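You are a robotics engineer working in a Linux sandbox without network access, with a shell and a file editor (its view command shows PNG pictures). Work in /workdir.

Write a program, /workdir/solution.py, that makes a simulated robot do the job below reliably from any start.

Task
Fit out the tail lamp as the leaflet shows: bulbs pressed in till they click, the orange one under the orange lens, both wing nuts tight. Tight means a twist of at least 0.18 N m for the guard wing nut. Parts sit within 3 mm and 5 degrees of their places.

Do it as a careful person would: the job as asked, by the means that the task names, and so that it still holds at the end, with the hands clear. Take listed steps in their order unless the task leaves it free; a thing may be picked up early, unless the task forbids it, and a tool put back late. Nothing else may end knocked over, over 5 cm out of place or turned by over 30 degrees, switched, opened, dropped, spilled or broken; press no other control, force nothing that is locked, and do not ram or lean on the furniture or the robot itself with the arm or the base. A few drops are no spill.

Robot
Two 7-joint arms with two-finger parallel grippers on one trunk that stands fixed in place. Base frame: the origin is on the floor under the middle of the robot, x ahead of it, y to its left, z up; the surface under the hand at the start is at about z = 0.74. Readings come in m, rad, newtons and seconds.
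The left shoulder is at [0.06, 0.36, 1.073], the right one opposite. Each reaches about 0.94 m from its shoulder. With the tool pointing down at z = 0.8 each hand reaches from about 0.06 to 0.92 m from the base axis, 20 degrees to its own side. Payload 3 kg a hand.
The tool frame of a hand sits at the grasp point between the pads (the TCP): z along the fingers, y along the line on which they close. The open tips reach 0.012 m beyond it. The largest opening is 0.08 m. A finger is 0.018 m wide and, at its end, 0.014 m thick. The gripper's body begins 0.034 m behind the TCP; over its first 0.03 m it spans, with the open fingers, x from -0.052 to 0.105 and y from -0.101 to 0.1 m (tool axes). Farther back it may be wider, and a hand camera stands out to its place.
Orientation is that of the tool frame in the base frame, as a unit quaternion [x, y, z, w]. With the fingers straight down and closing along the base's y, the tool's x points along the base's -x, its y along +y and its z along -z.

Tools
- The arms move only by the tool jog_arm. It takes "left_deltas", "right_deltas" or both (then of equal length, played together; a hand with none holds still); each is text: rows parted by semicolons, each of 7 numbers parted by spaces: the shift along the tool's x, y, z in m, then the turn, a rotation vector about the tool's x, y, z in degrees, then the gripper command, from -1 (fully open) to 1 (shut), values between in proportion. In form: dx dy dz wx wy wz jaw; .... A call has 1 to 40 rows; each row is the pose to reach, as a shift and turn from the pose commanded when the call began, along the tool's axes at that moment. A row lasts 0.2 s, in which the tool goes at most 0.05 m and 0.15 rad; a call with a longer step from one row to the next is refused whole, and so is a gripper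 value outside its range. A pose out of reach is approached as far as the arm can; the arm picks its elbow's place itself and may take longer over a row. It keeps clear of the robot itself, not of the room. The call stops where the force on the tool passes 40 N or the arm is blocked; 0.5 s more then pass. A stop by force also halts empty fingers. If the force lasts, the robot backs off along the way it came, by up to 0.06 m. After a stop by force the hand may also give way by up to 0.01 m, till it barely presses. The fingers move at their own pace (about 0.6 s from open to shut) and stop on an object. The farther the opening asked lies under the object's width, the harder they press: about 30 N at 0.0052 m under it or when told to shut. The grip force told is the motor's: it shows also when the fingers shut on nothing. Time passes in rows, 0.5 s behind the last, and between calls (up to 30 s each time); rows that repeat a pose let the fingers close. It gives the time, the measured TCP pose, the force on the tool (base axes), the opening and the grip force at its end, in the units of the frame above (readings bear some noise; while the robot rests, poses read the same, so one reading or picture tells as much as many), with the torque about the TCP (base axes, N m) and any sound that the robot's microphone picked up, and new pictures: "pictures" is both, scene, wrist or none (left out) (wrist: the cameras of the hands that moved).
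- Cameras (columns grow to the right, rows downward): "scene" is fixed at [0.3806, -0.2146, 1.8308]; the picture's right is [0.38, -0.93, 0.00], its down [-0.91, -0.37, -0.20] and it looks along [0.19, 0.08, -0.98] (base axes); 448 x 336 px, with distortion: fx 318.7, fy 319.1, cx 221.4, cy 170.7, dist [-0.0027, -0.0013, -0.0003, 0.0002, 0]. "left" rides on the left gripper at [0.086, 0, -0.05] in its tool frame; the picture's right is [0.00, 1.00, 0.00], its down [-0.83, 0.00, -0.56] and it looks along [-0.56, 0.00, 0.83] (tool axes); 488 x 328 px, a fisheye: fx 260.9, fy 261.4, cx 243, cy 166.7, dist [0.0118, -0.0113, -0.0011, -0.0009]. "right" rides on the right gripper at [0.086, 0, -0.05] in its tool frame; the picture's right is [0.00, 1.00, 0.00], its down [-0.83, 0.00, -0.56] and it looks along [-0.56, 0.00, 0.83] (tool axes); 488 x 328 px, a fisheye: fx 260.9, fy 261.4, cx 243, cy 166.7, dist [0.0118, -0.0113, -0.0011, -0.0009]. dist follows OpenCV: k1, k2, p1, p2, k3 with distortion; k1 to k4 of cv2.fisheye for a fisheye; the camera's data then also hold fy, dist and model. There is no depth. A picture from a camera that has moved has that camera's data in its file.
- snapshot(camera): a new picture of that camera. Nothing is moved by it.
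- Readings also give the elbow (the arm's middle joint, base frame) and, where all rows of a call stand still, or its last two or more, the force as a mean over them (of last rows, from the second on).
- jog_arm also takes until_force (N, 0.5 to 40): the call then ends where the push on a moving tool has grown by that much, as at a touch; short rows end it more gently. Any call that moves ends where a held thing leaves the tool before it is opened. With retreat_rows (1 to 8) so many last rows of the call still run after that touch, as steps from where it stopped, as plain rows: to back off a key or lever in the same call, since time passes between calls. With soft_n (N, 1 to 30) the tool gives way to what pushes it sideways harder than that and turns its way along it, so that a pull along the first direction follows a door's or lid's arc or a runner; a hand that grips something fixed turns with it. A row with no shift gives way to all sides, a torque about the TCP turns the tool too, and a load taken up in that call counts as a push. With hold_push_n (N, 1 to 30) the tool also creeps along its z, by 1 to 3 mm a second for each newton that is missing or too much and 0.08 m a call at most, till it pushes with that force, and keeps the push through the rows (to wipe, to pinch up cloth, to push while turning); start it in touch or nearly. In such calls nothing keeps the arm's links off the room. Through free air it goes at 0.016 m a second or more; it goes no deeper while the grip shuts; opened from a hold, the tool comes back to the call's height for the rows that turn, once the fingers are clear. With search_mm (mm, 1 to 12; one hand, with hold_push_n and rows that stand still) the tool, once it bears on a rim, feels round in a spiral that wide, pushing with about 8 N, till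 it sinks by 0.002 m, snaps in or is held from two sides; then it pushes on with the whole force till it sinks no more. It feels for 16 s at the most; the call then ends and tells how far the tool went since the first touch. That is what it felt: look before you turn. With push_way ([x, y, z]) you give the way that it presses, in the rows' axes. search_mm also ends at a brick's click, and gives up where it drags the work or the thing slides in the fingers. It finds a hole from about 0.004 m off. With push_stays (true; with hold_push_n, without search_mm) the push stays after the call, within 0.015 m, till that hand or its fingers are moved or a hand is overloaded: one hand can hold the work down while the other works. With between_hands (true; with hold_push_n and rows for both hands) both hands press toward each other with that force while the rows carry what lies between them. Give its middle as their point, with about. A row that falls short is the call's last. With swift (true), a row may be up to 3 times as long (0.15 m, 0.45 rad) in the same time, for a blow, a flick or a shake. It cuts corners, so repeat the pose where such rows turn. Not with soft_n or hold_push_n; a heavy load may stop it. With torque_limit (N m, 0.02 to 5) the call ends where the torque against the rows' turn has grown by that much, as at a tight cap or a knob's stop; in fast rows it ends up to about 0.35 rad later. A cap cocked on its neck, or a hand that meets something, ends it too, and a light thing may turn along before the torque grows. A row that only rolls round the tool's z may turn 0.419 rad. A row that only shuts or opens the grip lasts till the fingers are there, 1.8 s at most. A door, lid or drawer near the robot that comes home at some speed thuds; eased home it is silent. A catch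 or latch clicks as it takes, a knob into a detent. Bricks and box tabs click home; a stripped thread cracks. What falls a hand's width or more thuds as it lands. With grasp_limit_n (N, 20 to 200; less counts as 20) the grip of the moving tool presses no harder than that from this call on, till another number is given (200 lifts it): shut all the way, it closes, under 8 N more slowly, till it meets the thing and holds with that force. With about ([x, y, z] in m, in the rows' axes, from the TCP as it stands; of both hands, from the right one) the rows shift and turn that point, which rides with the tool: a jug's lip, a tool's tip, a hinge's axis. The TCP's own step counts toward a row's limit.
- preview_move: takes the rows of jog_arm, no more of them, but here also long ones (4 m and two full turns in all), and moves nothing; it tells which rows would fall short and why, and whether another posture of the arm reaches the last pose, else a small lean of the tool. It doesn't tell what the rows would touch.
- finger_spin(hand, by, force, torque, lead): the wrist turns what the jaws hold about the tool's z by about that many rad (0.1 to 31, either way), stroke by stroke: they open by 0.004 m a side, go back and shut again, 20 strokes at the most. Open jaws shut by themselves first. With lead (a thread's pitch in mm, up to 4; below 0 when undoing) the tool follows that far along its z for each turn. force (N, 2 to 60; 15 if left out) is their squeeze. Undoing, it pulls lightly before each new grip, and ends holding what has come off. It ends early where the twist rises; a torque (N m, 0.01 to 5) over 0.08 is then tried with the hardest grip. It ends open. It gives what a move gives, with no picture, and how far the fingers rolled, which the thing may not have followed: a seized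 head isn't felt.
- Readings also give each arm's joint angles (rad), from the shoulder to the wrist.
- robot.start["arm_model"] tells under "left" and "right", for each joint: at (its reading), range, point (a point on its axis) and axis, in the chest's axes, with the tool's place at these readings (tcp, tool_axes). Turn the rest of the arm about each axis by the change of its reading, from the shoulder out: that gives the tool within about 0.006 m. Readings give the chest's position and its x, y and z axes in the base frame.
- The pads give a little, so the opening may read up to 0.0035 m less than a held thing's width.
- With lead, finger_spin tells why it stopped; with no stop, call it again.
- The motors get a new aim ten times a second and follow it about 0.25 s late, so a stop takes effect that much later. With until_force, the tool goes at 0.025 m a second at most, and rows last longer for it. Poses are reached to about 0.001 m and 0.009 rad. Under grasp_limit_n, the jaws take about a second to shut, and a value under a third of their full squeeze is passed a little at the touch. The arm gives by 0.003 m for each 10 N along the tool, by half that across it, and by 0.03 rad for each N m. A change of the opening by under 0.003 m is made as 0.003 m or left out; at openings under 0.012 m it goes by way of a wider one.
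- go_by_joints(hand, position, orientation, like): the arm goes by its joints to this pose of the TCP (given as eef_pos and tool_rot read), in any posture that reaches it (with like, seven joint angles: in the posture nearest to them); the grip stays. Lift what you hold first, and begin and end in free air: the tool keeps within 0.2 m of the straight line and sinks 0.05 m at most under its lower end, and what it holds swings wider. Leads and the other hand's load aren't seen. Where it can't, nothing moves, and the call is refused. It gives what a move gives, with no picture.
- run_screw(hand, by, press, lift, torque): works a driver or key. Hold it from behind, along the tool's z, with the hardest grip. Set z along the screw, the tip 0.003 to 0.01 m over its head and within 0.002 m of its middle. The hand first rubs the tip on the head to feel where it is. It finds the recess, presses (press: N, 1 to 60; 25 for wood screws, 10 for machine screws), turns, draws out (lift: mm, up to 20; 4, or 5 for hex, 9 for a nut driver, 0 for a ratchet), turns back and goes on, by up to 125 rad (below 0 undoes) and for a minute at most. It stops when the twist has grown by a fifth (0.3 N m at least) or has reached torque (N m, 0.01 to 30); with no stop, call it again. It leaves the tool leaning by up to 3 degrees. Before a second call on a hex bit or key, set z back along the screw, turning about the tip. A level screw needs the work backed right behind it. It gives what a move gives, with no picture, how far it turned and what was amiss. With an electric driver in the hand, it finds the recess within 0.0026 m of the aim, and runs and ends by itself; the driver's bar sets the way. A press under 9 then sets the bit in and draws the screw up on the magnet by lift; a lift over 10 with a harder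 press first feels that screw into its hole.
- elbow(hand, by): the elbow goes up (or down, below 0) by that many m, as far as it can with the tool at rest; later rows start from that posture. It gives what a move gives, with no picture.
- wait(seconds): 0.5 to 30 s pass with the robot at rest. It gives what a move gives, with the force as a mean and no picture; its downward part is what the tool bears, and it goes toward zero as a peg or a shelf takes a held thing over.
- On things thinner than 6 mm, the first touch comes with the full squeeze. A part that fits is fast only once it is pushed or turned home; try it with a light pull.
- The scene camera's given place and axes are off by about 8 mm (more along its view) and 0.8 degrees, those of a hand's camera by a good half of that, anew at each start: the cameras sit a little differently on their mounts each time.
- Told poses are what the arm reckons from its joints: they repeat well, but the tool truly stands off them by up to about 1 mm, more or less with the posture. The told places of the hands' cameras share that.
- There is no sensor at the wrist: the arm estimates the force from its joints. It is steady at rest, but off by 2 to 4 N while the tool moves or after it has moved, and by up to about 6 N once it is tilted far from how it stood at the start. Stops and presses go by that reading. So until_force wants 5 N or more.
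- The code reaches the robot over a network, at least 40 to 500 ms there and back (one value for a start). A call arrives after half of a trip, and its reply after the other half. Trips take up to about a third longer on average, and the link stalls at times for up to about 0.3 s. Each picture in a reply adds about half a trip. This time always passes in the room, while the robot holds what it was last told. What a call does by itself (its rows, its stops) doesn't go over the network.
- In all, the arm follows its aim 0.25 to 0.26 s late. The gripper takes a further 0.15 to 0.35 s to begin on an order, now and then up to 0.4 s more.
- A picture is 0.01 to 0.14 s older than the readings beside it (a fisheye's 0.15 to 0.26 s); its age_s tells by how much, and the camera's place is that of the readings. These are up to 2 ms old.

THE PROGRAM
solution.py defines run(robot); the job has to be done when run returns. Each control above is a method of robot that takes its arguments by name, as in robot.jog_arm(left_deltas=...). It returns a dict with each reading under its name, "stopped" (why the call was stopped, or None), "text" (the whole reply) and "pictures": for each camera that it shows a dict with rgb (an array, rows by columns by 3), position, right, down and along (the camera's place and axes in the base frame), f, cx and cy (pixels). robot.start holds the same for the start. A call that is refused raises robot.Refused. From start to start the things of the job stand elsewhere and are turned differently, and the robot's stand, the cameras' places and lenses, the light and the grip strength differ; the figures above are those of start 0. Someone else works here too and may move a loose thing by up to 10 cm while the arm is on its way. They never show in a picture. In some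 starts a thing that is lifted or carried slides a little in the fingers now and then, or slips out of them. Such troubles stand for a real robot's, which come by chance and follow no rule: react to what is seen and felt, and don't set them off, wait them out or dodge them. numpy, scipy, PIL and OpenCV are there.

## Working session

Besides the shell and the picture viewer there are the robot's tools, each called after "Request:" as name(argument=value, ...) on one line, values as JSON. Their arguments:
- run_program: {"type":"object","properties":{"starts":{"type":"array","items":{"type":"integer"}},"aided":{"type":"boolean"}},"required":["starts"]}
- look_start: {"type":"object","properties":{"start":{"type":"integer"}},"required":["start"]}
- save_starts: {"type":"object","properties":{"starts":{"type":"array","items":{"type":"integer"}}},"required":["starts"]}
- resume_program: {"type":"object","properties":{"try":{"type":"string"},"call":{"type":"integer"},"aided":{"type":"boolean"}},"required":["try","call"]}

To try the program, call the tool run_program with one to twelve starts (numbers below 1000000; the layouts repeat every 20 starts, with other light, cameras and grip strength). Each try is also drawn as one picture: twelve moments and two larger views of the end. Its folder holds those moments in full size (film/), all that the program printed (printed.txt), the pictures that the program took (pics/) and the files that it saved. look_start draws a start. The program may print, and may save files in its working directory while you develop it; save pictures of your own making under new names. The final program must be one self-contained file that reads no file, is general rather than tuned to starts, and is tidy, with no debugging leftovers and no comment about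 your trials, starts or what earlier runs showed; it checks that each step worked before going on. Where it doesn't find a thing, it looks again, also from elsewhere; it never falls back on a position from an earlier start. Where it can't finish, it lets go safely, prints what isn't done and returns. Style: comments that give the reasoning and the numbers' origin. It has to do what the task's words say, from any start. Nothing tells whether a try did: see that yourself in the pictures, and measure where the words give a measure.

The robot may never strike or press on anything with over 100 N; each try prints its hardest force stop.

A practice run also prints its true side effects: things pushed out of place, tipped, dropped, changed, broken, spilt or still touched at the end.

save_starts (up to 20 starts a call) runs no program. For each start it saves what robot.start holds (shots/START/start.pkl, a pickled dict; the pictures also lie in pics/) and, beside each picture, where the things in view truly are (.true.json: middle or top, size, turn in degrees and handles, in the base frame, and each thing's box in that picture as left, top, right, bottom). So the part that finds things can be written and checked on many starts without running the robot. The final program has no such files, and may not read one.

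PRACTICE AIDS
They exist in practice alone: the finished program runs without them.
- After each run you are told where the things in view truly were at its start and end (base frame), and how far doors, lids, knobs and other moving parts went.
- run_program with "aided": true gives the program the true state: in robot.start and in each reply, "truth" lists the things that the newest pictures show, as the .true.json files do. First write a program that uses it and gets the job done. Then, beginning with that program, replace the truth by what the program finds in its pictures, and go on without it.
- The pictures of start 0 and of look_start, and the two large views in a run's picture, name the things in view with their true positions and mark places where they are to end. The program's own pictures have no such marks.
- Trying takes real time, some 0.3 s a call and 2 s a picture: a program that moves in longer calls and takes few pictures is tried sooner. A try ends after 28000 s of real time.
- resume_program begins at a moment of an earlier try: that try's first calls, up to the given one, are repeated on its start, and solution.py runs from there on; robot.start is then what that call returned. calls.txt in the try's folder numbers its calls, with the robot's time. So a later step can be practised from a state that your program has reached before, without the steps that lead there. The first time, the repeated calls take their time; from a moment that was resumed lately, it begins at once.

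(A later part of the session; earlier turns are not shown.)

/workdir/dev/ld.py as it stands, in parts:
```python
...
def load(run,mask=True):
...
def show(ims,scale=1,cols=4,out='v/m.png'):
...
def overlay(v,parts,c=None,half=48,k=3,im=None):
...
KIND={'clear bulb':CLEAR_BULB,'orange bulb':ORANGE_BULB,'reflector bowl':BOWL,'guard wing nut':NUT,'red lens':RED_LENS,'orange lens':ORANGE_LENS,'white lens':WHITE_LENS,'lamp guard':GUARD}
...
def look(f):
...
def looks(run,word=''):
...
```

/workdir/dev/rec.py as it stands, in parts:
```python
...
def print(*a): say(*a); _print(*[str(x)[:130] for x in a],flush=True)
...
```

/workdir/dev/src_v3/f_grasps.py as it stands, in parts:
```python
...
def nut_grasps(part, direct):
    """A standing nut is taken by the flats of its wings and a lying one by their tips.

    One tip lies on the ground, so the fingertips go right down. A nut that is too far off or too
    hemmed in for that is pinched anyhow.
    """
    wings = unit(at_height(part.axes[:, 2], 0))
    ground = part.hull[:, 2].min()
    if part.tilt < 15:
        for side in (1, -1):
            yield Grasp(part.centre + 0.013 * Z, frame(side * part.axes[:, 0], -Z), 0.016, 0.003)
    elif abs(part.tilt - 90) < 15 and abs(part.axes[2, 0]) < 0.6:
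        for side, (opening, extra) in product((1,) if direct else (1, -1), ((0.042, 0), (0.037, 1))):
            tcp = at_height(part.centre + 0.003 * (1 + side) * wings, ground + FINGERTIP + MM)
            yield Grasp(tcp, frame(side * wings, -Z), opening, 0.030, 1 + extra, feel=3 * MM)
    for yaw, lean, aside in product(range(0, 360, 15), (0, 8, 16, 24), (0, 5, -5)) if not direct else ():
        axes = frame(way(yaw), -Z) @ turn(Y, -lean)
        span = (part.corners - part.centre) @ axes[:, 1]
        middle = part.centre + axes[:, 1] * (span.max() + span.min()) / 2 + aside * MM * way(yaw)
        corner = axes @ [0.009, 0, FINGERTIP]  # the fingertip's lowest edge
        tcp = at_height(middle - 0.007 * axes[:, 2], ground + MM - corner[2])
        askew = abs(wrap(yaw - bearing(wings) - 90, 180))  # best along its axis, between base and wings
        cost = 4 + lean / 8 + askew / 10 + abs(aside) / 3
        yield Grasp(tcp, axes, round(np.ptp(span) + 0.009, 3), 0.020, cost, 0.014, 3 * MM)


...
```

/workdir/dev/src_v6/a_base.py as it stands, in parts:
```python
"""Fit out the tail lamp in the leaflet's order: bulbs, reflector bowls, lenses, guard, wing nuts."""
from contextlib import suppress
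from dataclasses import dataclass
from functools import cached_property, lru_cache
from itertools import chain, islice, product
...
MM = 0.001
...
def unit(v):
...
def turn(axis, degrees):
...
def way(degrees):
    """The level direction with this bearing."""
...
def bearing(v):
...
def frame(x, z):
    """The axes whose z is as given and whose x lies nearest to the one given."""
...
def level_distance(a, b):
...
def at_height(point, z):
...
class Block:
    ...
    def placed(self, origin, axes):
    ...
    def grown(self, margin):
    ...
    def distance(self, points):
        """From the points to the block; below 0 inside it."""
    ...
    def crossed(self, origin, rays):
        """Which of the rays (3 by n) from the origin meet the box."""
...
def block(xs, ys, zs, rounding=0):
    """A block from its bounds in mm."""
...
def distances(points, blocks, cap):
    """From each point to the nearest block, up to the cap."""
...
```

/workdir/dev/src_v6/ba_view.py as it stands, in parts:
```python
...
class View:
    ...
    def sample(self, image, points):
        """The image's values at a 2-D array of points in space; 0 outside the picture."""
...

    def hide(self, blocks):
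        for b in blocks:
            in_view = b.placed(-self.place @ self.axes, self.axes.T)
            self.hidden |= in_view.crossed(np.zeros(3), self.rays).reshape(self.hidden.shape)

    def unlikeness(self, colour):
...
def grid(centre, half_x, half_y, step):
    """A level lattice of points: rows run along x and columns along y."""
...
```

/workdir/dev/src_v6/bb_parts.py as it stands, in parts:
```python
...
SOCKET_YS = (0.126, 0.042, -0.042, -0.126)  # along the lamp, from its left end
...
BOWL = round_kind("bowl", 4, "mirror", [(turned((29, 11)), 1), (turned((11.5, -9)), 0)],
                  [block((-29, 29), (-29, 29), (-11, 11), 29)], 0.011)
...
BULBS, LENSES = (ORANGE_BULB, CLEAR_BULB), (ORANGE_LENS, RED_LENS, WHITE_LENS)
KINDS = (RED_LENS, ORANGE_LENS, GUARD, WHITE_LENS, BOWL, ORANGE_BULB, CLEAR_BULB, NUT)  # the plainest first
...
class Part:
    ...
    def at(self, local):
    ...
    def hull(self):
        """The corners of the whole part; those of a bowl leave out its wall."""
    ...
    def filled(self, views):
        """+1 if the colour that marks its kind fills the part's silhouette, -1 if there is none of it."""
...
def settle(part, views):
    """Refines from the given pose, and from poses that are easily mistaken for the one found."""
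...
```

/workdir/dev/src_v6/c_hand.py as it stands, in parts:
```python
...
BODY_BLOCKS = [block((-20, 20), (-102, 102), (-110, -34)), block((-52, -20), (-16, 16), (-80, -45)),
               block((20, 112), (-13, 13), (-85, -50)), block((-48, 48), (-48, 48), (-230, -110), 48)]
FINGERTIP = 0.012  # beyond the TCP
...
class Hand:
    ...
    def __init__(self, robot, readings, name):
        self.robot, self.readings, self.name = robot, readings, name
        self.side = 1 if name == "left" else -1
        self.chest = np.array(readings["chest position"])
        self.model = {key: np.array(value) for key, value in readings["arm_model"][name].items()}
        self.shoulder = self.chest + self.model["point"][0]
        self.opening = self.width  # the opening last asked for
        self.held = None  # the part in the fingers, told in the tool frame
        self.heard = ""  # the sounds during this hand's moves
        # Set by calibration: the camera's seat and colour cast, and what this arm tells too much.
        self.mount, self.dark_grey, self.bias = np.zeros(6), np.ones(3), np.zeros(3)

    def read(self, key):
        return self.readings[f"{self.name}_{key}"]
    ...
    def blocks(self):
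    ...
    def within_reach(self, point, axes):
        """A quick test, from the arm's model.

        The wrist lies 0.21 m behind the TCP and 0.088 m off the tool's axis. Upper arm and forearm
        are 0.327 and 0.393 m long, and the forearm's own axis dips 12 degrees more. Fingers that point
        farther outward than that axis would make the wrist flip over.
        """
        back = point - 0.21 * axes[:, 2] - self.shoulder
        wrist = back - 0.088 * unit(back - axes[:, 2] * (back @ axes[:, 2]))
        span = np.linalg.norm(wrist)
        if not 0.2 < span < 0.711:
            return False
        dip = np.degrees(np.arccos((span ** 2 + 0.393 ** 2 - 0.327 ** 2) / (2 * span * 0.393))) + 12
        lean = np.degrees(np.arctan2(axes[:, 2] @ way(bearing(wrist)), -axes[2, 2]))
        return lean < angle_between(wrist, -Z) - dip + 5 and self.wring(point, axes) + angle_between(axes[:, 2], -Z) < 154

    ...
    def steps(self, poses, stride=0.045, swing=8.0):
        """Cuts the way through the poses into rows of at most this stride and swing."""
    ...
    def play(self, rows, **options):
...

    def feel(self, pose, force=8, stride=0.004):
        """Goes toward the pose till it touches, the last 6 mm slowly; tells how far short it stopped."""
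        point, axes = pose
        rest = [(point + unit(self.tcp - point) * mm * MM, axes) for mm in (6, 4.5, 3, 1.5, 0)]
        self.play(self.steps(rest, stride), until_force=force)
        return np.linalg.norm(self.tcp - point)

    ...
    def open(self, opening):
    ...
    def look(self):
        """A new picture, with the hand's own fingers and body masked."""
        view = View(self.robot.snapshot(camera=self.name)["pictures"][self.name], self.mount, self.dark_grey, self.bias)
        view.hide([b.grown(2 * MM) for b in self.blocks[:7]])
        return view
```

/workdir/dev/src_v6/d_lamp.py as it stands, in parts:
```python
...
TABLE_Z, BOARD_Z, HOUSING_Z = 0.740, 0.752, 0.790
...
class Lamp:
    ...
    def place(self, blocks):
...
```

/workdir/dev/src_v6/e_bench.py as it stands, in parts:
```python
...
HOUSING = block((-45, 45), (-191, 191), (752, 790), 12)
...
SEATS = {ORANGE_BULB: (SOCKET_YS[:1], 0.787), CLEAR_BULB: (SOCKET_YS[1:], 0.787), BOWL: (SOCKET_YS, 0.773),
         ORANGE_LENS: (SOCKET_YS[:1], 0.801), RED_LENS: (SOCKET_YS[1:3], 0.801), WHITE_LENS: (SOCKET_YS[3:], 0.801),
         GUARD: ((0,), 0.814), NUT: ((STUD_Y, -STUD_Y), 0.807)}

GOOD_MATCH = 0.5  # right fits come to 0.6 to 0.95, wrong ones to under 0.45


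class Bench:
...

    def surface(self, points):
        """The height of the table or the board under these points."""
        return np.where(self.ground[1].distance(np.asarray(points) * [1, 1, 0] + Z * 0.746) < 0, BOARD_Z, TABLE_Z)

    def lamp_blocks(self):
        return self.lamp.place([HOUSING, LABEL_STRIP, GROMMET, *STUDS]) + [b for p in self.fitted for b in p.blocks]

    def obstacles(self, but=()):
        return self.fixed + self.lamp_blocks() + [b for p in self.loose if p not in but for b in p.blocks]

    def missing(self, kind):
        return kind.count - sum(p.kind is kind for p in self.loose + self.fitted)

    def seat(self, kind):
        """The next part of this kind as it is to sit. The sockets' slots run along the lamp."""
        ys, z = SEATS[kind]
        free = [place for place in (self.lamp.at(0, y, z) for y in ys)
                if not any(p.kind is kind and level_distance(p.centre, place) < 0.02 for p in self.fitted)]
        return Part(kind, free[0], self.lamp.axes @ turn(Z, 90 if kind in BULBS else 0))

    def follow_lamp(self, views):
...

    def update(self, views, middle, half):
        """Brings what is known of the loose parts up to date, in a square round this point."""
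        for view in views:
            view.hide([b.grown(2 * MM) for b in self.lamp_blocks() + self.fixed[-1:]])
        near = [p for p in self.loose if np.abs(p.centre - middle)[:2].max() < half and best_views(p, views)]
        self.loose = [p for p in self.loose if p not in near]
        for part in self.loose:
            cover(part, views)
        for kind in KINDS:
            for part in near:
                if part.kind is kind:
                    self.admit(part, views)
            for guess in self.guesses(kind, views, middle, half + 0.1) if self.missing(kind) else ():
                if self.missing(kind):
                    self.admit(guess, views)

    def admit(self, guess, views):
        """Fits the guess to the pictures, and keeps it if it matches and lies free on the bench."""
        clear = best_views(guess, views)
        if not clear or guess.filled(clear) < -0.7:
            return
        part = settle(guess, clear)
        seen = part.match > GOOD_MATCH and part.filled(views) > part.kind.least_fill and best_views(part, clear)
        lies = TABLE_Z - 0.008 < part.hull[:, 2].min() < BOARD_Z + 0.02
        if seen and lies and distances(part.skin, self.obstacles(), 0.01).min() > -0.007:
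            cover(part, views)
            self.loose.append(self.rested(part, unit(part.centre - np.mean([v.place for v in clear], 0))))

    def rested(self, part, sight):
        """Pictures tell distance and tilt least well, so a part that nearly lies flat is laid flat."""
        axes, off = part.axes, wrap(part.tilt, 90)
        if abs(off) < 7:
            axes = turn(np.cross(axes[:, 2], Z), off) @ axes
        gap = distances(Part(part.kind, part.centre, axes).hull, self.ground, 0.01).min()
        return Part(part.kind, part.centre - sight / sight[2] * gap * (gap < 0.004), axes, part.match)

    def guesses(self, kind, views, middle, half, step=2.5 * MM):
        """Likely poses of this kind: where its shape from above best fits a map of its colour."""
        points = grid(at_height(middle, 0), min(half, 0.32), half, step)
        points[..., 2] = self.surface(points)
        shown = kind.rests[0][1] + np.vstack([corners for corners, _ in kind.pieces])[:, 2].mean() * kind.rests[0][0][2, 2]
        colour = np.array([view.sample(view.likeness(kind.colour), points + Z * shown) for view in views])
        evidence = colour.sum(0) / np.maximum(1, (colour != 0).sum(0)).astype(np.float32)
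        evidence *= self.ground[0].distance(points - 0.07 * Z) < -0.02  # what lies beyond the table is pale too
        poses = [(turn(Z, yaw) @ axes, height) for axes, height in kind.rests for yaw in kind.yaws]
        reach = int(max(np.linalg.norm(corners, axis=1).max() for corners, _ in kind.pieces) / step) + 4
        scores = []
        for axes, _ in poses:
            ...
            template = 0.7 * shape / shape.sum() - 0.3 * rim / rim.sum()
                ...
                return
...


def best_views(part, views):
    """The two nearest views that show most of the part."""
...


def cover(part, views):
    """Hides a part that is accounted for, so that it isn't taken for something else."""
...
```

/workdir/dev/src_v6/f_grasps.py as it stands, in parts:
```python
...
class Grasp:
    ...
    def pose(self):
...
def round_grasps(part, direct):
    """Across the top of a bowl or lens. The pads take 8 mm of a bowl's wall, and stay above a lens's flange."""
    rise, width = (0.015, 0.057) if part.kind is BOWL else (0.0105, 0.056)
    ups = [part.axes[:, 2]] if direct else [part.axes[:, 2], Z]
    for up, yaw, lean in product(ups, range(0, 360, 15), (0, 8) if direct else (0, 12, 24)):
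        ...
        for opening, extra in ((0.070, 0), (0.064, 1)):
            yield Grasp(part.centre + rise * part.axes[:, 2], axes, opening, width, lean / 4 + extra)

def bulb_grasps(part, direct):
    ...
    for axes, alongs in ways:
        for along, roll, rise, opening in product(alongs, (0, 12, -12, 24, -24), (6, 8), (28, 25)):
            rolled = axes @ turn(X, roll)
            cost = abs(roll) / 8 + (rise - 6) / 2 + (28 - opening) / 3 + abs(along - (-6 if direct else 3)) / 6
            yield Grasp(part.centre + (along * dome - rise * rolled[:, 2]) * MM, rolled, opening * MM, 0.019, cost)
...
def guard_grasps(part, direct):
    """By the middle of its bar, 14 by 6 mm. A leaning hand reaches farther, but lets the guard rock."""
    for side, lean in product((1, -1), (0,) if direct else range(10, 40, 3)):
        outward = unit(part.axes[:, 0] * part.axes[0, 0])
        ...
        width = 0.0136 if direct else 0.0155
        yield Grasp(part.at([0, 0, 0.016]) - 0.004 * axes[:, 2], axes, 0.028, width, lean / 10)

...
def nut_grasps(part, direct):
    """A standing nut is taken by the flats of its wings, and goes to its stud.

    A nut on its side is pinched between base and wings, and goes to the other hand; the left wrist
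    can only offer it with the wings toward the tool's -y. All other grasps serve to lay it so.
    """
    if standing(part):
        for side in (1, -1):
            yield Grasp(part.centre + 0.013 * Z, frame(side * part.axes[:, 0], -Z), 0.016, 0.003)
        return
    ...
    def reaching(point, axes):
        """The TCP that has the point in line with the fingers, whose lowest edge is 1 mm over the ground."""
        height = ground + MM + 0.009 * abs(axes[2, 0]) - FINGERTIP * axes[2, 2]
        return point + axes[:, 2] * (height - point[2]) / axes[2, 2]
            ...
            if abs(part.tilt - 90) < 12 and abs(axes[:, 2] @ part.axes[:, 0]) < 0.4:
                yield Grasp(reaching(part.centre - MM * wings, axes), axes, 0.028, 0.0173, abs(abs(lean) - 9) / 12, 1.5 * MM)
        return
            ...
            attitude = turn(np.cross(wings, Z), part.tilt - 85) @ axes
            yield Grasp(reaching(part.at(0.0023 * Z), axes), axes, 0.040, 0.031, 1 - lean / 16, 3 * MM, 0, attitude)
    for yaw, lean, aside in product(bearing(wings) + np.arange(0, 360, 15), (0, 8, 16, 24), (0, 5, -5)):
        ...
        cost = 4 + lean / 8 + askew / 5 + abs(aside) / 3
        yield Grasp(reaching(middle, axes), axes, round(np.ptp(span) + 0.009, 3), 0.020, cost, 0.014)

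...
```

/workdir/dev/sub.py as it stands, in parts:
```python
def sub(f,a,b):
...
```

View /workdir/runs/030_start14/film.png

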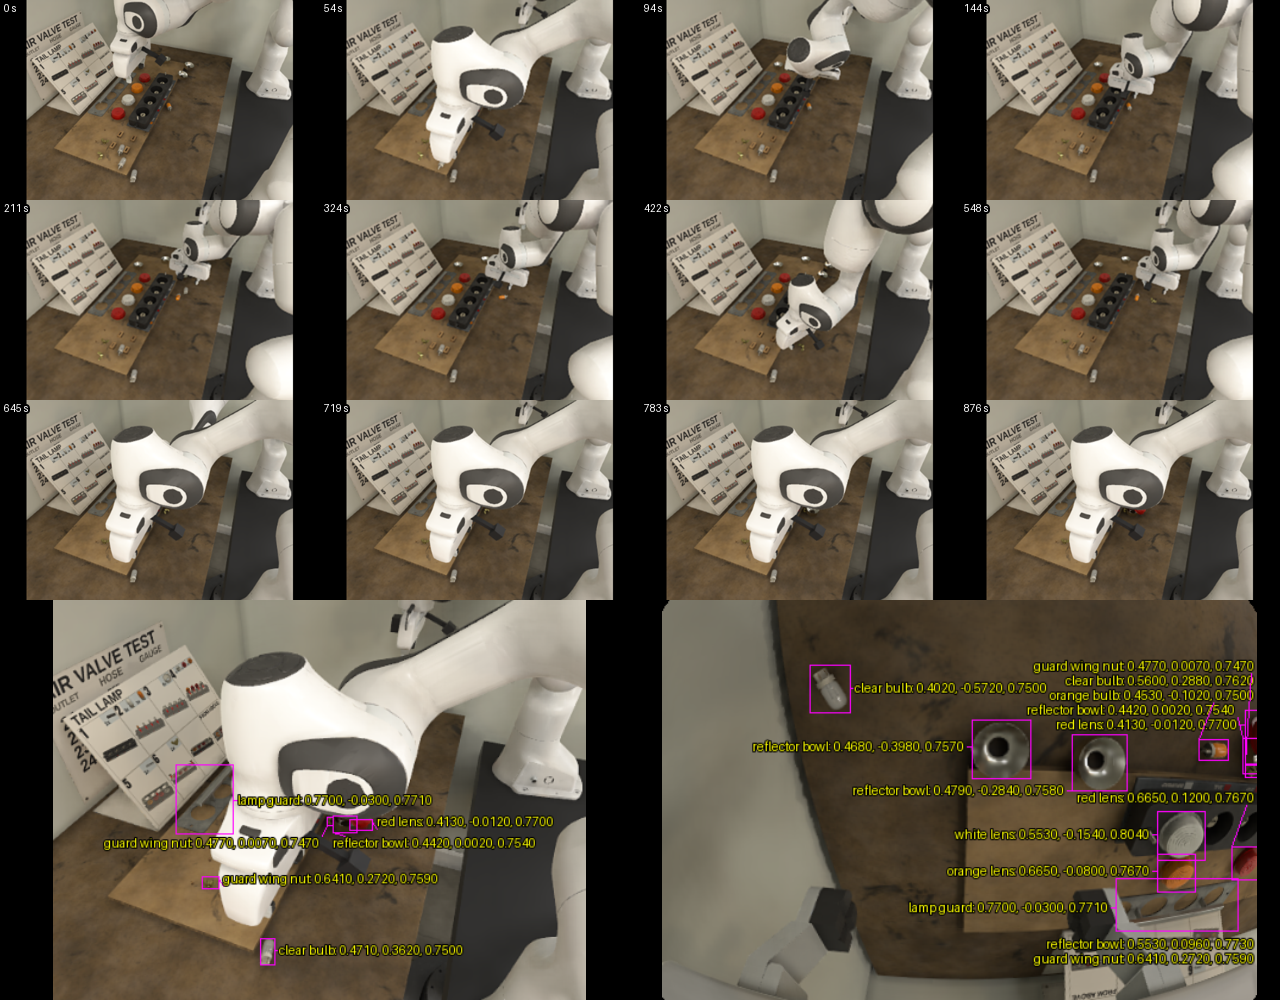

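```bash
cd /workdir && for r in runs/028_start*; do echo $r; grep -E "hold moved" $r/log.txt | sed -E 's/.*hold moved (\[[^]]*\]) ([0-9.]+) deg ([a-z]+).* m([0-9.]+) \| err (\[[^]]*\]).*/\3\1 e\5/' | tr -s ' ' | tr '\n' ' '; echo; grep -A1 "lay_down" $r/log.txt | grep lowered | awk '{printf "%s ", $(NF>0?0:0)}' | grep -oE "over -?[0-9.]+" | tr '\n' ' '; echo; done; python3 dev/brief.py 028_start29 028_start36 | cut -c1-330 | head -24
```

```text
runs/028_start28
bowl[ 1.3 -0.1 -1.6] e[-0.3 -1.8 0.4] bowl[ 0.5 -0.4 -0.6] e[-0.5 -1.5 0.2] bowl[ 2.1 -0.1 -0.6] e[-0.5 -1.1 0.6] bowl[ 0.9 0.1 -0.1] e[-0.7 -0.9 -0.2] white[ 0. -0.1 0.8] e[-0.3 0.3 -0.6] red[-0.3 -0. 0.7] e[ 0.1 0.3 -0.4] red[-0.3 -0.1 1.6] e[ 0.7 -0.1 -1.3] orange[-1. -0. 2.5] e[ 0.8 0.9 -2.1] guard[ 0.2 0. -1.2] e[0.1 0.5 1. ] 
over -0.1 over 0.0 over 7.4 over -0.9 over -0.1 over -0.2 
runs/028_start29
bowl[-0. 0.3 3.2] e[ 0.6 -0.1 -0.2] bowl[ 0.4 -0. 0.6] e[ 0. -0.9 0.2] bowl[ 0.1 0. -0. ] e[-0. -1.2 0.3] bowl[0.7 0.4 0. ] e[-1.2 -1.3 -0.4] red[0.3 0.3 1.2] e[ 0. -0.3 -1.6] red[ 0.5 -0.4 1. ] e[0.3 0.2 0.1] white[ 0.9 -0.3 0.5] e[ 0.1 -0.5 -0. ] orange[-0.6 0. 2.4] e[ 0.8 -0.4 -1.9] guard[ 0.1 0.1 -1. ] e[ 0.3 -0.8 1.5] 
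over 0.1 over -0.0 over 6.0 over 1.0 over -0.2 over -0.4 over -0.4 over 0.6 
runs/028_start32
bowl[-0. -0. 0.4] e[-0.4 -0.6 -0. ] bowl[ 0.3 -0.2 0.1] e[ 0.2 -0.2 0.1] bowl[ 1.3 -0.3 -1. ] e[-0.8 -0.9 1.2] bowl[0.5 0. 0.5] e[-0.2 -0.6 -0.4] red[ 0. -0.1 0. ] e[ 0.1 -0.1 0.3] red[ 0.5 -0.5 0.7] e[-1.2 0.8 -0.4] orange[-0.4 0.1 2.1] e[ 0.2 0.4 -2.5] white[ 1. -0.3 0.1] e[ 0.2 -0.4 -0.2] guard[ 0.9 -0.5 -0.9] e[-0.8 0.1 0.5] 
over 0.6 over -0.0 over 14.2 over -0.8 over -0.6 
runs/028_start33
bowl[ 0.9 -0.4 -0.1] e[-1.1 -2.4 0.2] bowl[ 1. -0.4 0.3] e[-1.3 -2.2 -0.4] bowl[ 2.4 -0.4 -0.6] e[-1.2 -2.4 0.2] bowl[0.5 0.1 0.8] e[-0.7 -0.5 -0.7] white[ 0.7 -0. 0.3] e[-1.2 0.1 -0.2] red[-0.2 -0.1 0.8] e[-2.1 0.2 -0.8] red[ 0.3 -0. 1.2] e[-1. -0.8 -1.4] orange[-1.1 -0. 2.9] e[-1. -0.4 -2.5] guard[ 0.4 -0.2 -1.5] e[-0.1 -1.3 1.3] 
over 0.1 over -0.2 over -0.4 over -0.4 over -0.2 over 0.5 
runs/028_start36
bowl[ 1.7 0.5 -0.6] e[-1.2 -0.5 0.9] bowl[ 2.2 0.4 -0.9] e[-0.8 -1. 0.4] bowl[ 2.2 0.5 -0.8] e[-1.3 -1.2 0.7] bowl[2.6 0.3 3.6] e[-2.2 -1.4 1.8] bowl[-0.6 -0.3 -2.2] e[-1.3 2. -0.6] red[0.6 0.6 1. ] e[-0.5 0.1 -1.2] red[ 0.5 -0.4 0.9] e[ 0.1 1. -1.3] orange[-0.2 0.6 2.6] e[-0.1 1. -2.6] red[ 0.2 -0.5 0.9] e[ 0.4 1. -1.3] red[-1. 0.5 0.7] e[-0.6 0.9 -0.7] guard[ 0.4 0.2 -1.5] e[-0.5 -0.1 1. ] 
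over 0.4 over -0.1 over -1.2 over -0.5 over -0.5 over -1.0 over -1.6 over -0.3 over -0.3 over 4.6 over 2.8 over -0.8 over -0.4 over 0.1 over -0.5 
runs/028_start37
bowl[-0.2 -0.1 1. ] e[-0.4 0.5 -0.7] bowl[0.9 0.2 0.6] e[-0.4 -0.6 -0.1] bowl[0.9 0.4 0.2] e[-0.5 0.3 -0.3] red[-0.5 0.1 1.6] e[-0.4 0.1 -1.5] red[-0.3 -0.2 0.7] e[ 0.7 0.6 -0.1] orange[-0.1 0.1 2.5] e[-0.2 0.3 -2.8] white[ 0.6 -0. 0.6] e[ 1. 0.9 -0.5] guard[ 0.1 -0.7 -2.1] e[0.9 0.8 1.1] 
over -0.1 over -0.1 over -0.2 over 0.0 over -0.5 over -0.2 over -0.7 
028_start29 
  bulb 169[ 1. -0.2] 168[ 0.4 -0.8] over 0.9 search[ 0  0 -6] snap pressed z0.8056 
  bulb 169[ 1.6 -0. ] 169[1. 0.2] over -8.0 snap pressed z0.8036 
  bulb 11[ 0.8 -0. ] 11[-0. -0.] over -8.1 snap pressed z0.8037 
  bulb 34[ 1.4 -0. ] 34[ 0.2 -0.8] over -7.4 snap pressed z0.8039 hold[-0.   0.3  3.2  0.9] bowl 0.7 bowl 0.2 bowl 0.2 bowl 0.7 lens 0.4 lens 1.5 lens 0.5 lens 0.6 guard -0.1 
  !974 stopped: stopped in row 3 (left hand): the held thing left the tool; the commanded pose is now the measured on 
  !976 Trouble: the wing nut slipped out of the left hand. thud 
  !1006 survey missing [('wing nut', 1)] call 585 
  start_nut -8.0 nut seen [-0.1 -0.9 -0.1] err [ 0.2 -0.6 -0.4]  turned 12.4 w 0.0118 Tz 0.51 
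  !1356 survey missing [('wing nut', 1)] call 773 
  !1356 Trouble: no wing nut lies as it is needed. 
  !1380 survey missing [('wing nut', 1)] call 790 
  !1403 survey missing [('wing nut', 1)] call 805 
  !1403 Trouble: no wing nut lies as it is needed. 
  !1428 survey missing [('wing nut', 1)] call 822 
  !1451 survey missing [('wing nut', 1)] call 837 
  !1451 Trouble: no wing nut lies as it is needed. 
  !1451 GAVE UP wing nut 
  !1474 survey missing [('wing nut', 1)] call 854 
  !1479 END 855 [ 1479 2932]
028_start36 
  bulb 20[ 0.2 -1. ] 11[-0.4 0.4] 12[-0. -1.2] over 1.4 search[-3  4 -3] pressed z0.8055 
  bulb  over 0.2 pressed z0.8117 
  !160 Trouble: the clear bulb did not click home. 
```

```bash
cd /workdir && for r in 28 29 32; do grep -B3 -A2 -E "lowered (left|right) over (7.4|6.0|14.2)" runs/028_start$r/log.txt | cut -c1-190; echo; done
```

```text
[  810 1051]   pick left guard call 451 tcp [0.8191 0.0202 0.7909] lean 13 open 28 w 16 cost 1.3 feel 0
[  822 1062]     shut left 0.015 43.1 z 0.7911 F [0.9, 0.8, 0.2]
[  824 1067]   lay_down left guard lean False call 457
[  837 1079]     lowered left over 7.4 xy err [ 0.6 -0.4] at [0.4221 0.0199 0.78  ]
[  849 1088]   inspect right ['guard at [0.4265 0.0204 0.759 ] tilt 0 m0.81 | err [0.5 0.4 0. ] true tilt 0 yaw -90.0']
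[  859 1095]   inspect left ['guard at [0.4265 0.0198 0.759 ] tilt 0 m0.84 | err [ 0.5 -0.2  0. ] true tilt 0 yaw -90.0']

[  762 1028]   pick right guard call 448 tcp [ 0.8196 -0.0811  0.7909] lean 10 open 28 w 16 cost 1.0 feel 0
[  774 1040]     shut right 0.015 24.8 z 0.7912 F [-1.4, -1.4, 0.4]
[  775 1048]   lay_down right guard lean False call 454
[  786 1059]     lowered right over 6.0 xy err [0.8 1. ] at [ 0.4224 -0.0798  0.7797]
[  798 1067]   inspect left ['guard at [ 0.4275 -0.0806  0.759 ] tilt 0 m0.85 | err [ 0.5 -1.6  0. ] true tilt 0 yaw -90.0']
[  798 1067]   pick left guard call 468 tcp [ 0.4275 -0.0806  0.779 ] lean 0 open 28 w 14 cost 0.0 feel 0

[  693  906]   pick right guard call 448 tcp [ 0.8692 -0.08    0.7907] lean 22 open 28 w 16 cost 2.2 feel 0
[  704  916]     shut right 0.0159 35.3 z 0.7907 F [1.6, 2.5, 0.0]
[  705  918]   lay_down right guard lean False call 454
[  716  930]     lowered right over 14.2 xy err [0.8 0.1] at [0.4712 0.0001 0.7789]
[  726  937]   inspect left ['guard at [0.4798 0.0003 0.759 ] tilt 0 m0.83 | err [-1.2 -0.7 -0. ] true tilt 0 yaw -90.0']
[  726  937]   pick left guard call 470 tcp [0.4798 0.0003 0.779 ] lean 0 open 28 w 14 cost 0.0 feel 0
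```

```bash
cd /workdir && cat > t27.py <<'EOF'
exec(open('dev/ld.py').read())
def surveys(run):
    out=[];cur=[]
    for f in sorted(glob.glob(f'runs/{run}/look_*.pkl')):
        t=pickle.load(open(f,'rb'))['tag']
        if 'survey' in t:
            cur.append(f)
            if len(cur)==7: out.append(cur); cur=[]
        else: cur=[]
    return out
if __name__=='__main__':
  ims=[]
  for run,idx in (('030_start5',[-1]),('030_start14',[-1]),('028_start37',[1,2,3]),('028_start36',[3,4,5,6,7,8,9])):
    S=surveys(run)
    for i in idx:
        if i>=len(S): continue
        es=[look(f) for f in S[i]]; b=es[0]['bench']; vs=[e['view'] for e in es]
        tr=[t for e in es for t in e['truth']]
        row=[]
        for y in SOCKET_YS:
            s=Part(BOWL,b.lamp.at(0,y,0.773),np.eye(3)); c=best_views(s,vs); p=settle(s,c)
            there={t['name'][:9] for t in tr if level_distance(t['centre'],s.centre)<0.025}
            row.append('%s f%.2f m%.2f d%.0f t%.0f'%(''.join(sorted(x[0] for x in there)),s.filled(c),p.match,np.linalg.norm(p.centre-s.centre)*1000,p.tilt))
            if i==idx[0] or i==idx[-1]: ims.append(overlay(c[0],[p],s.centre,40,2))
        print(run,i,' | '.join(row))
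  show(ims,1,8)
EOF
python3 t27.py
```

```text
030_start5 -1 r f0.57 m0.44 d1 t4 | r f-1.00 m0.00 d0 t23 |  f-0.93 m0.19 d12 t18 |  f-0.84 m0.22 d24 t33
030_start14 -1 r f0.63 m0.47 d2 t7 |  f-0.88 m0.18 d11 t29 |  f-0.91 m0.20 d12 t28 | w f0.94 m0.34 d17 t27
028_start37 1 or f-0.01 m0.51 d2 t10 | cr f0.05 m0.59 d1 t4 | c f-0.75 m0.28 d10 t65 | c f-0.52 m0.16 d7 t17
028_start37 2 or f0.05 m0.44 d1 t1 | cr f0.48 m0.43 d2 t10 | cr f0.51 m0.48 d2 t3 | c f-0.33 m0.17 d33 t22
028_start37 3 or f-0.17 m0.41 d3 t6 | cr f0.56 m0.43 d1 t3 | cr f0.69 m0.38 d1 t12 | c f-0.34 m0.37 d6 t43
028_start36 3 o f-0.98 m0.23 d13 t12 | c f-0.13 m0.34 d22 t36 |  f-0.71 m0.19 d20 t35 |  f-0.74 m0.22 d19 t35
028_start36 4 o f-0.98 m0.21 d17 t14 | c f-0.09 m0.21 d24 t34 | c f-0.27 m0.24 d18 t41 |  f-0.77 m0.20 d24 t42
028_start36 5 o f-0.80 m0.11 d6 t7 | c f-0.15 m0.14 d9 t18 | c f-0.79 m0.32 d26 t22 |  f-0.88 m0.24 d47 t36
028_start36 6 or f0.01 m0.45 d3 t8 | c f-0.17 m0.10 d5 t10 | c f-0.78 m0.28 d30 t17 |  f-0.87 m0.28 d17 t45
028_start36 7 or f0.11 m0.38 d2 t2 | c f0.15 m0.41 d15 t42 | c f-0.47 m0.24 d7 t49 |  f-0.79 m0.23 d22 t46
028_start36 8 or f-0.30 m0.38 d4 t8 | cr f0.20 m0.28 d11 t15 | c f-0.29 m0.17 d6 t46 |  f-0.78 m0.23 d29 t34
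028_start36 9 or f0.04 m0.32 d4 t15 | c f-0.10 m0.14 d9 t33 | c f-0.74 m0.28 d38 t13 |  f-0.83 m0.15 d18 t17
```

View /workdir/v/m.png

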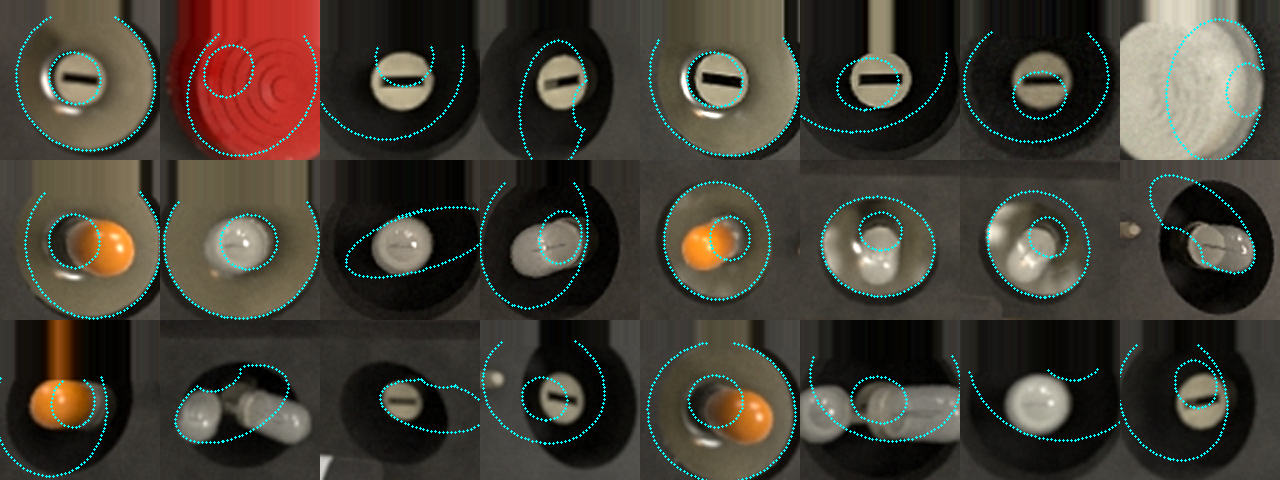

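```bash
cd /workdir && cat > t28.py <<'EOF'
exec(open('dev/ld.py').read())
from t27 import surveys
def lit(seat,views):
    vals=[]
    for view in views:
        away=bearing(seat.centre-view.place)
        wall=seat.centre+np.array([[0.024*way(away+b)+0.006*Z for b in range(-80,81,10)]])
        seen=view.sample(1-view.hidden,wall)>0
        vals+=list(np.log(view.sample(view.rgb[...,1],wall)[seen]/view.dark_grey[1]+0.06))
    return np.median(vals) if vals else np.nan
E,F,C=[],[],{}
for run in sorted(glob.glob('runs/028_*')+glob.glob('runs/030_*')):
    run=run[5:]
    for S in surveys(run):
        es=[look(f) for f in S]; b=es[0]['bench']; vs=[e['view'] for e in es]; tr=[t for e in es for t in e['truth']]
        for y in SOCKET_YS:
            s=Part(BOWL,b.lamp.at(0,y,0.773),np.eye(3)); there={t['name'] for t in tr if level_distance(t['centre'],s.centre)<0.025}
            if any('lens' in x for x in there): continue
            (F if 'reflector bowl' in there else E).append(lit(s,best_views(s,vs)))
    for e in looks(run,'confirm'):
        b=e['bench']; t=min([t for t in e['truth'] if t['name'] in KIND and 'bulb' not in t['name']],key=lambda t:np.linalg.norm(e['h'].tcp-t['centre']))
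        k=KIND[t['name']]; s=b.seat(k)
        C.setdefault(k.name,[]).append(lit(s,[e['view']]) if k is BOWL else s.filled([e['view']]))
print('empty',np.sort(E)[[0,len(E)//2,-4,-3,-2,-1]],'bowl',np.sort(F))
for k,v in C.items(): print(k,np.sort(v).round(2))
EOF
python3 t28.py
```

```text
empty [-1.84  -1.063  0.691  0.73   0.739  0.742] bowl [0.523 0.537 0.54  0.553 0.582 0.595 0.595 0.596 0.632 0.643 0.65  0.65  0.681 0.706 0.72  0.745 0.746 0.751 0.754 0.754 0.758 0.772 0.773 0.78  0.806 0.812 0.814 0.822 0.837 0.856]
bowl [0.65 0.69 0.7  0.71 0.72 0.72 0.8  0.8  0.82 0.82 0.82 0.85 0.85 0.86 0.87 0.89 0.89 0.89 0.96 1.04]
white lens [0.77 0.93 0.96 0.96 0.97]
red lens [0.81 0.85 0.86 0.87 0.88 0.89 0.94 0.94 0.95 0.95 0.97]
orange lens [0.55 0.65 0.66 0.67 0.7  0.75]
guard [0.76 0.77 0.8  0.82 0.85 0.87]
```

```bash
cd /workdir && cat >> t28.py <<'EOF'
print(np.sort(E).round(1)[-30:])
EOF
python3 t28.py | tail -1; grep -n "wing\|half" /dev/null; python3 - <<'EOF'
import pickle,glob
e=pickle.load(open('/workdir/runs/030_start10/look_0424.pkl','rb')) if glob.glob('/workdir/runs/030_start10/look_0424.pkl') else pickle.load(open(sorted(glob.glob('/workdir/runs/030_start10/look_*.pkl'))[-1],'rb'))
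print(e['truth'])
EOF
```

```text
[-0.9 -0.9 -0.9 -0.9 -0.9 -0.9 -0.9 -0.9 -0.9 -0.9 -0.9 -0.9 -0.8 -0.8 -0.8 -0.8 -0.8 -0.8 -0.8 -0.8 -0.7 -0.4 -0.3 -0.3  0.2  0.7  0.7  0.7  0.7  0.7]
[]
```

```bash
cd /workdir && cat > e.py <<'EOF'
exec(open('dev/sub.py').read())
sub('a_base.py','from contextlib import suppress\n','from contextlib import suppress\nfrom copy import copy\n')
# ---- views
sub('ba_view.py','''    def hide(self, blocks):
        for b in blocks:
            in_view = b.placed(-self.place @ self.axes, self.axes.T)
            self.hidden |= in_view.crossed(np.zeros(3), self.rays).reshape(self.hidden.shape)
''','''    def without(self, blocks):
        """The same picture, with all that lies in line with these blocks hidden."""
        rays, view = self.rays, copy(self)
        view.hidden = self.hidden.copy()
        for b in blocks:
            in_view = b.placed(-self.place @ self.axes, self.axes.T)
            view.hidden |= in_view.crossed(np.zeros(3), rays).reshape(view.hidden.shape)
        return view
''')
# ---- hands
sub('c_hand.py','''               block((20, 112), (-13, 13), (-85, -50)), block((-48, 48), (-48, 48), (-230, -110), 48)]''',
'''               block((20, 112), (-13, 13), (-85, -50)), block((-48, 48), (-48, 48), (-160, -110), 48),
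               block((-62, 62), (-62, 62), (-260, -160), 62)]''')
sub('c_hand.py','''        self.mount, self.dark_grey, self.bias = np.zeros(6), np.ones(3), np.zeros(3)
''','''        self.mount, self.dark_grey, self.bias = np.zeros(6), np.ones(3), np.zeros(3)
        self.midline = 0.0  # the lamp's y; the hands rest 0.41 m to either side of it
''')
sub('c_hand.py','''        farther outward than that axis would make the wrist flip over.
        """
''','''        farther outward than that axis would make the wrist flip over. Far across the midline, the
        resting arm is in the way.
        """
''')
sub('c_hand.py','''        if not 0.2 < span < 0.711:''','''        if not 0.2 < span < 0.711 or self.side * (self.midline - point[1]) > 0.16:''')
sub('c_hand.py','''    def feel(self, pose, force=8, stride=0.004):
        """Goes toward the pose till it touches, the last 6 mm slowly; tells how far short it stopped."""
        point, axes = pose
        rest = [(point + unit(self.tcp - point) * mm * MM, axes) for mm in (6, 4.5, 3, 1.5, 0)]
        self.play(self.steps(rest, stride), until_force=force)
''','''    def feel(self, pose, force=8, slowly=0.006):
        """Goes toward the pose till it touches; tells how far short it stopped.

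        A stop takes effect 0.25 s late, so the last stretch goes at 7 mm/s, where that adds 6 N.
        """
        point, axes = pose
        rows = self.steps([(point + unit(self.tcp - point) * slowly, axes)], 0.004)
        rows += [(point + unit(self.tcp - point) * left, axes) for left in np.arange(0, slowly - 0.5 * MM, 1.4 * MM)[::-1]]
        self.play(rows, until_force=force)
''')
sub('c_hand.py','''        view.hide([b.grown(2 * MM) for b in self.blocks[:7]])
        return view
''','''        return view.without([b.grown(2 * MM) for b in self.blocks[:7]])
''')
# ---- bench
sub('e_bench.py','''    def surface(self, points):
        """The height of the table or the board under these points."""
        return np.where(self.ground[1].distance(np.asarray(points) * [1, 1, 0] + Z * 0.746) < 0, BOARD_Z, TABLE_Z)
''','''    def surface(self, points):
        """The height of the table or the board under these points."""
        return np.where(self.ground[1].distance(np.asarray(points) * [1, 1, 0] + Z * 0.746) < 0, BOARD_Z, TABLE_Z)

    def on_lamp(self, part):
        return self.lamp.place([HOUSING])[0].distance(at_height(part.centre, 0.77)) < 0

    def off_wall(self, point):
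        """The nearest point at which a hand can turn freely; its camera stands out by 0.113 m."""
        wall = self.fixed[-2]
        return point + wall.axes[:, 1] * max(0.14 - wall.distance(point), 0)
''')
sub('e_bench.py','''        for view in views:
            view.hide([b.grown(2 * MM) for p in self.fitted for b in p.blocks])
        was =''','''        views = [view.without([b.grown(2 * MM) for p in self.fitted for b in p.blocks]) for view in views]
        was =''')
s=open('src/e_bench.py').read()
a=s.index('    def update(self'); b=s.index('    def rested(')
s=s[:a]+'''    def update(self, views, middle, half):
        """Brings what is known of the loose parts up to date, in a square round this point.

        What isn't found on the bench is looked for on the lamp, where it may have fallen.
        """
        beside = [view.without([b.grown(2 * MM) for b in self.lamp_blocks() + self.fixed[-1:]]) for view in views]
        near = [p for p in self.loose
                if np.abs(p.centre - middle)[:2].max() < half and best_views(p, views if self.on_lamp(p) else beside)]
        self.loose = [p for p in self.loose if p not in near]
        for part in self.loose:
            cover(part, views + beside)
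        bench = grid(at_height(middle, 0), min(half + 0.1, 0.32), half + 0.1, MAP_STEP)
        bench[..., 2] = self.surface(bench)
        for kind in KINDS:
            for part in near:
                if part.kind is kind:
                    self.admit(part, views if self.on_lamp(part) else beside)
            self.admit_missing(kind, self.guesses(kind, beside, bench), beside)
        top = grid(at_height(self.lamp.middle, HOUSING_Z), 0.08, 0.23, MAP_STEP)
        for kind in KINDS:
            if self.missing(kind):
                guesses = chain([self.seat(kind)], self.guesses(kind, views, top))
                self.admit_missing(kind, filter(self.on_lamp, guesses), views)
        for seat in self.free_seats(BOWL):
            if self.missing(BOWL) and bowl_shows(seat, best_views(seat, views)):
                self.fitted.append(seat)

    def admit_missing(self, kind, guesses, views):
        while self.missing(kind) and (guess := next(guesses, None)):
            self.admit(guess, views)

    def admit(self, guess, views):
        """Fits the guess to the pictures, and keeps it if it matches and can lie there."""
        clear = best_views(guess, views)
        if not clear or guess.filled(clear) < -0.7:
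            return
        part = settle(guess, clear)
        seen = part.match > GOOD_MATCH and part.filled(views) > part.kind.least_fill and best_views(part, clear)
        if seen and self.can_lie(part):
            cover(part, views)
            self.loose.append(self.rested(part, unit(part.centre - np.mean([v.place for v in clear], 0))))

    def can_lie(self, part):
        """Whether there is room for a loose part in this pose. What has sunk into a well can't be taken up."""
        if self.on_lamp(part):
            twins = [p for p in self.fitted + self.loose if p.kind is part.kind or {p.kind, part.kind} == set(BULBS)]
            alone = all(np.linalg.norm(p.centre - part.centre) > 0.015 for p in twins)
            return alone and HOUSING_Z < part.centre[2] < HOUSING_Z + 0.06
        lies = TABLE_Z - 0.008 < part.hull[:, 2].min() < BOARD_Z + 0.02
        return lies and distances(part.skin, self.obstacles(), 0.01).min() > -0.007

'''+s[b:]
open('src/e_bench.py','w').write(s)
sub('e_bench.py','''    def guesses(self, kind, views, middle, half, step=2.5 * MM):
        """Likely poses of this kind: where its shape from above best fits a map of its colour."""
        points = grid(at_height(middle, 0), min(half, 0.32), half, step)
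        points[..., 2] = self.surface(points)
''','''    def guesses(self, kind, views, points):
        """Likely poses of this kind on a lattice: where its shape from above best fits a map of its colour."""
''')
sub('e_bench.py','self.ground[0].distance(points - 0.07 * Z) < -0.02','self.ground[0].distance(points * [1, 1, 0] + 0.67 * Z) < -0.02')
s=open('src/e_bench.py').read(); a=s.index('    def guesses('); b=s.index('def best_views')
import re
s=s[:a]+re.sub(r'\bstep\b','MAP_STEP',s[a:b])+s[b:]; open('src/e_bench.py','w').write(s)
sub('e_bench.py','''GOOD_MATCH = 0.5  # right fits come to 0.6 to 0.95, wrong ones to under 0.45
''','''GOOD_MATCH = 0.5  # right fits come to 0.6 to 0.95, wrong ones to under 0.45
MAP_STEP = 2.5 * MM  # of the maps in which parts are searched
''')
sub('e_bench.py','''    def seat(self, kind):
        """The next part of this kind as it is to sit. The sockets' slots run along the lamp."""
        ys, z = SEATS[kind]
        free = [place for place in (self.lamp.at(0, y, z) for y in ys)
                if not any(p.kind is kind and level_distance(p.centre, place) < 0.02 for p in self.fitted)]
        return Part(kind, free[0], self.lamp.axes @ turn(Z, 90 if kind in BULBS else 0))
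''','''    def free_seats(self, kind):
        """The parts of this kind that are still to be fitted, as they are to sit. The sockets' slots run along the lamp."""
        ys, z = SEATS[kind]
        seats = [Part(kind, self.lamp.at(0, y, z), self.lamp.axes @ turn(Z, 90 if kind in BULBS else 0)) for y in ys]
        return [seat for seat in seats
                if not any(p.kind is kind and level_distance(p.centre, seat.centre) < 0.02 for p in self.fitted)]

    def seat(self, kind):
        return self.free_seats(kind)[0]
''')
sub('e_bench.py','''def cover(part, views):''','''def bowl_shows(seat, views):
    """The far wall of an empty well is under half as light as the housing, that of a bowl about twice as light."""
    lights = []
    for view in views:
        wall = seat.centre + np.array([[0.024 * way(bearing(seat.centre - view.place) + b) + 0.006 * Z
                                        for b in range(-80, 81, 10)]])
        lights.extend(view.sample(view.rgb[..., 1], wall)[view.sample(1 - view.hidden, wall) > 0] / view.dark_grey[1])
    return len(lights) > 8 and np.median(lights) > 1.25


def cover(part, views):''')
# ---- grasps
sub('f_grasps.py','''    """Across the top of a bowl or lens. The pads take 8 mm of a bowl's wall, and stay above a lens's flange."""
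    rise, width = (0.015, 0.057) if part.kind is BOWL else (0.0105, 0.056)
''','''    """Across a bowl or lens. The fingertips reach 14 mm under a bowl's rim, and stay 4 mm over a lens's flange."""
    rise, width = (0.009, 0.057) if part.kind is BOWL else (0.008, 0.056)
''')
sub('f_grasps.py','''            yield Grasp(part.centre + rise * part.axes[:, 2], axes, opening, width, lean / 4 + extra)''',
'''            yield Grasp(part.at((rise + lean / 10 * MM) * Z), axes, opening, width, lean / 4 + extra)''')
sub('f_grasps.py','(0, 12, -12, 24, -24), (6, 8), (28, 25)):','(0, 12, -12, 24, -24), (4, 6, 8), (28, 25)):')
sub('f_grasps.py','(rise - 6) / 2 + (28','(rise - 4) / 4 + (28')
sub('f_grasps.py','''    for side, lean in product((1, -1), (0,) if direct else range(10, 40, 3)):''','''    for side, lean, rise in product((1, -1), (0,) if direct else range(10, 40, 3), (-2, 4)):''')
sub('f_grasps.py','''        yield Grasp(part.at([0, 0, 0.016]) - 0.004 * axes[:, 2], axes, 0.028, width, lean / 10)''',
'''        yield Grasp(part.at(0.016 * Z) - rise * MM * axes[:, 2], axes, 0.028, width, (lean + rise + 2) / 10)''')
sub('f_grasps.py','''A standing nut is taken by the flats of its wings, and goes to its stud.''','''A standing nut is taken by its body, with the pads along the wings, and goes to its stud.''')
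sub('f_grasps.py','''All other grasps serve to lay it so.
''','''All other grasps serve to lay it so. Its wings
    lie only 4 mm high, so the fingertips go down till they touch.
''')
sub('f_grasps.py','''            yield Grasp(part.centre + 0.013 * Z, frame(side * part.axes[:, 0], -Z), 0.016, 0.003)''',
'''            yield Grasp(part.centre + 0.004 * Z, frame(side * part.axes[:, 0], -Z), 0.023, 0.0135)''')
sub('f_grasps.py','whose lowest edge is 1 mm over the ground','whose lowest edge is 1.5 mm over the ground')
sub('f_grasps.py','height = ground + MM + 0.009','height = ground + 1.5 * MM + 0.009')
sub('f_grasps.py','''                yield Grasp(reaching(part.centre - MM * wings, axes), axes, 0.028, 0.0173, abs(abs(lean) - 9) / 12, 1.5 * MM)''',
'''                cost = abs(abs(lean) - 9) / 12
                yield Grasp(reaching(part.centre - MM * wings, axes), axes, 0.028, 0.0173, cost, 1.5 * MM, 3 * MM)''')
sub('f_grasps.py','1 - lean / 16, 3 * MM, 0, attitude)','1 - lean / 16, 3 * MM, 3 * MM, attitude)')
sub('f_grasps.py','0.020, cost, 0.014)','0.020, cost, 0.014, 3 * MM)')
EOF
python3 e.py && grep -n "\.hide(" src/*.py dev/*.py t12.py | cut -c1-140
```

```text
src/g_worker.py:54:        view.hide([b.grown(0.01) for b in self.other(hand).blocks])
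dev/ld.py:17:            if mask: e['view'].hide([b.grown(0.002).placed(e['tcp'],e['axes']) for b in finger_blocks(e['width'])+BODY_BLOCKS[:
dev/ld.py:56:    v=View(e['pic'],h.mount,h.dark_grey,h.bias); v.hide([b.grown(2*MM) for b in h.blocks[:7]]); v.hide([b.grown(0.01) for b in 
```

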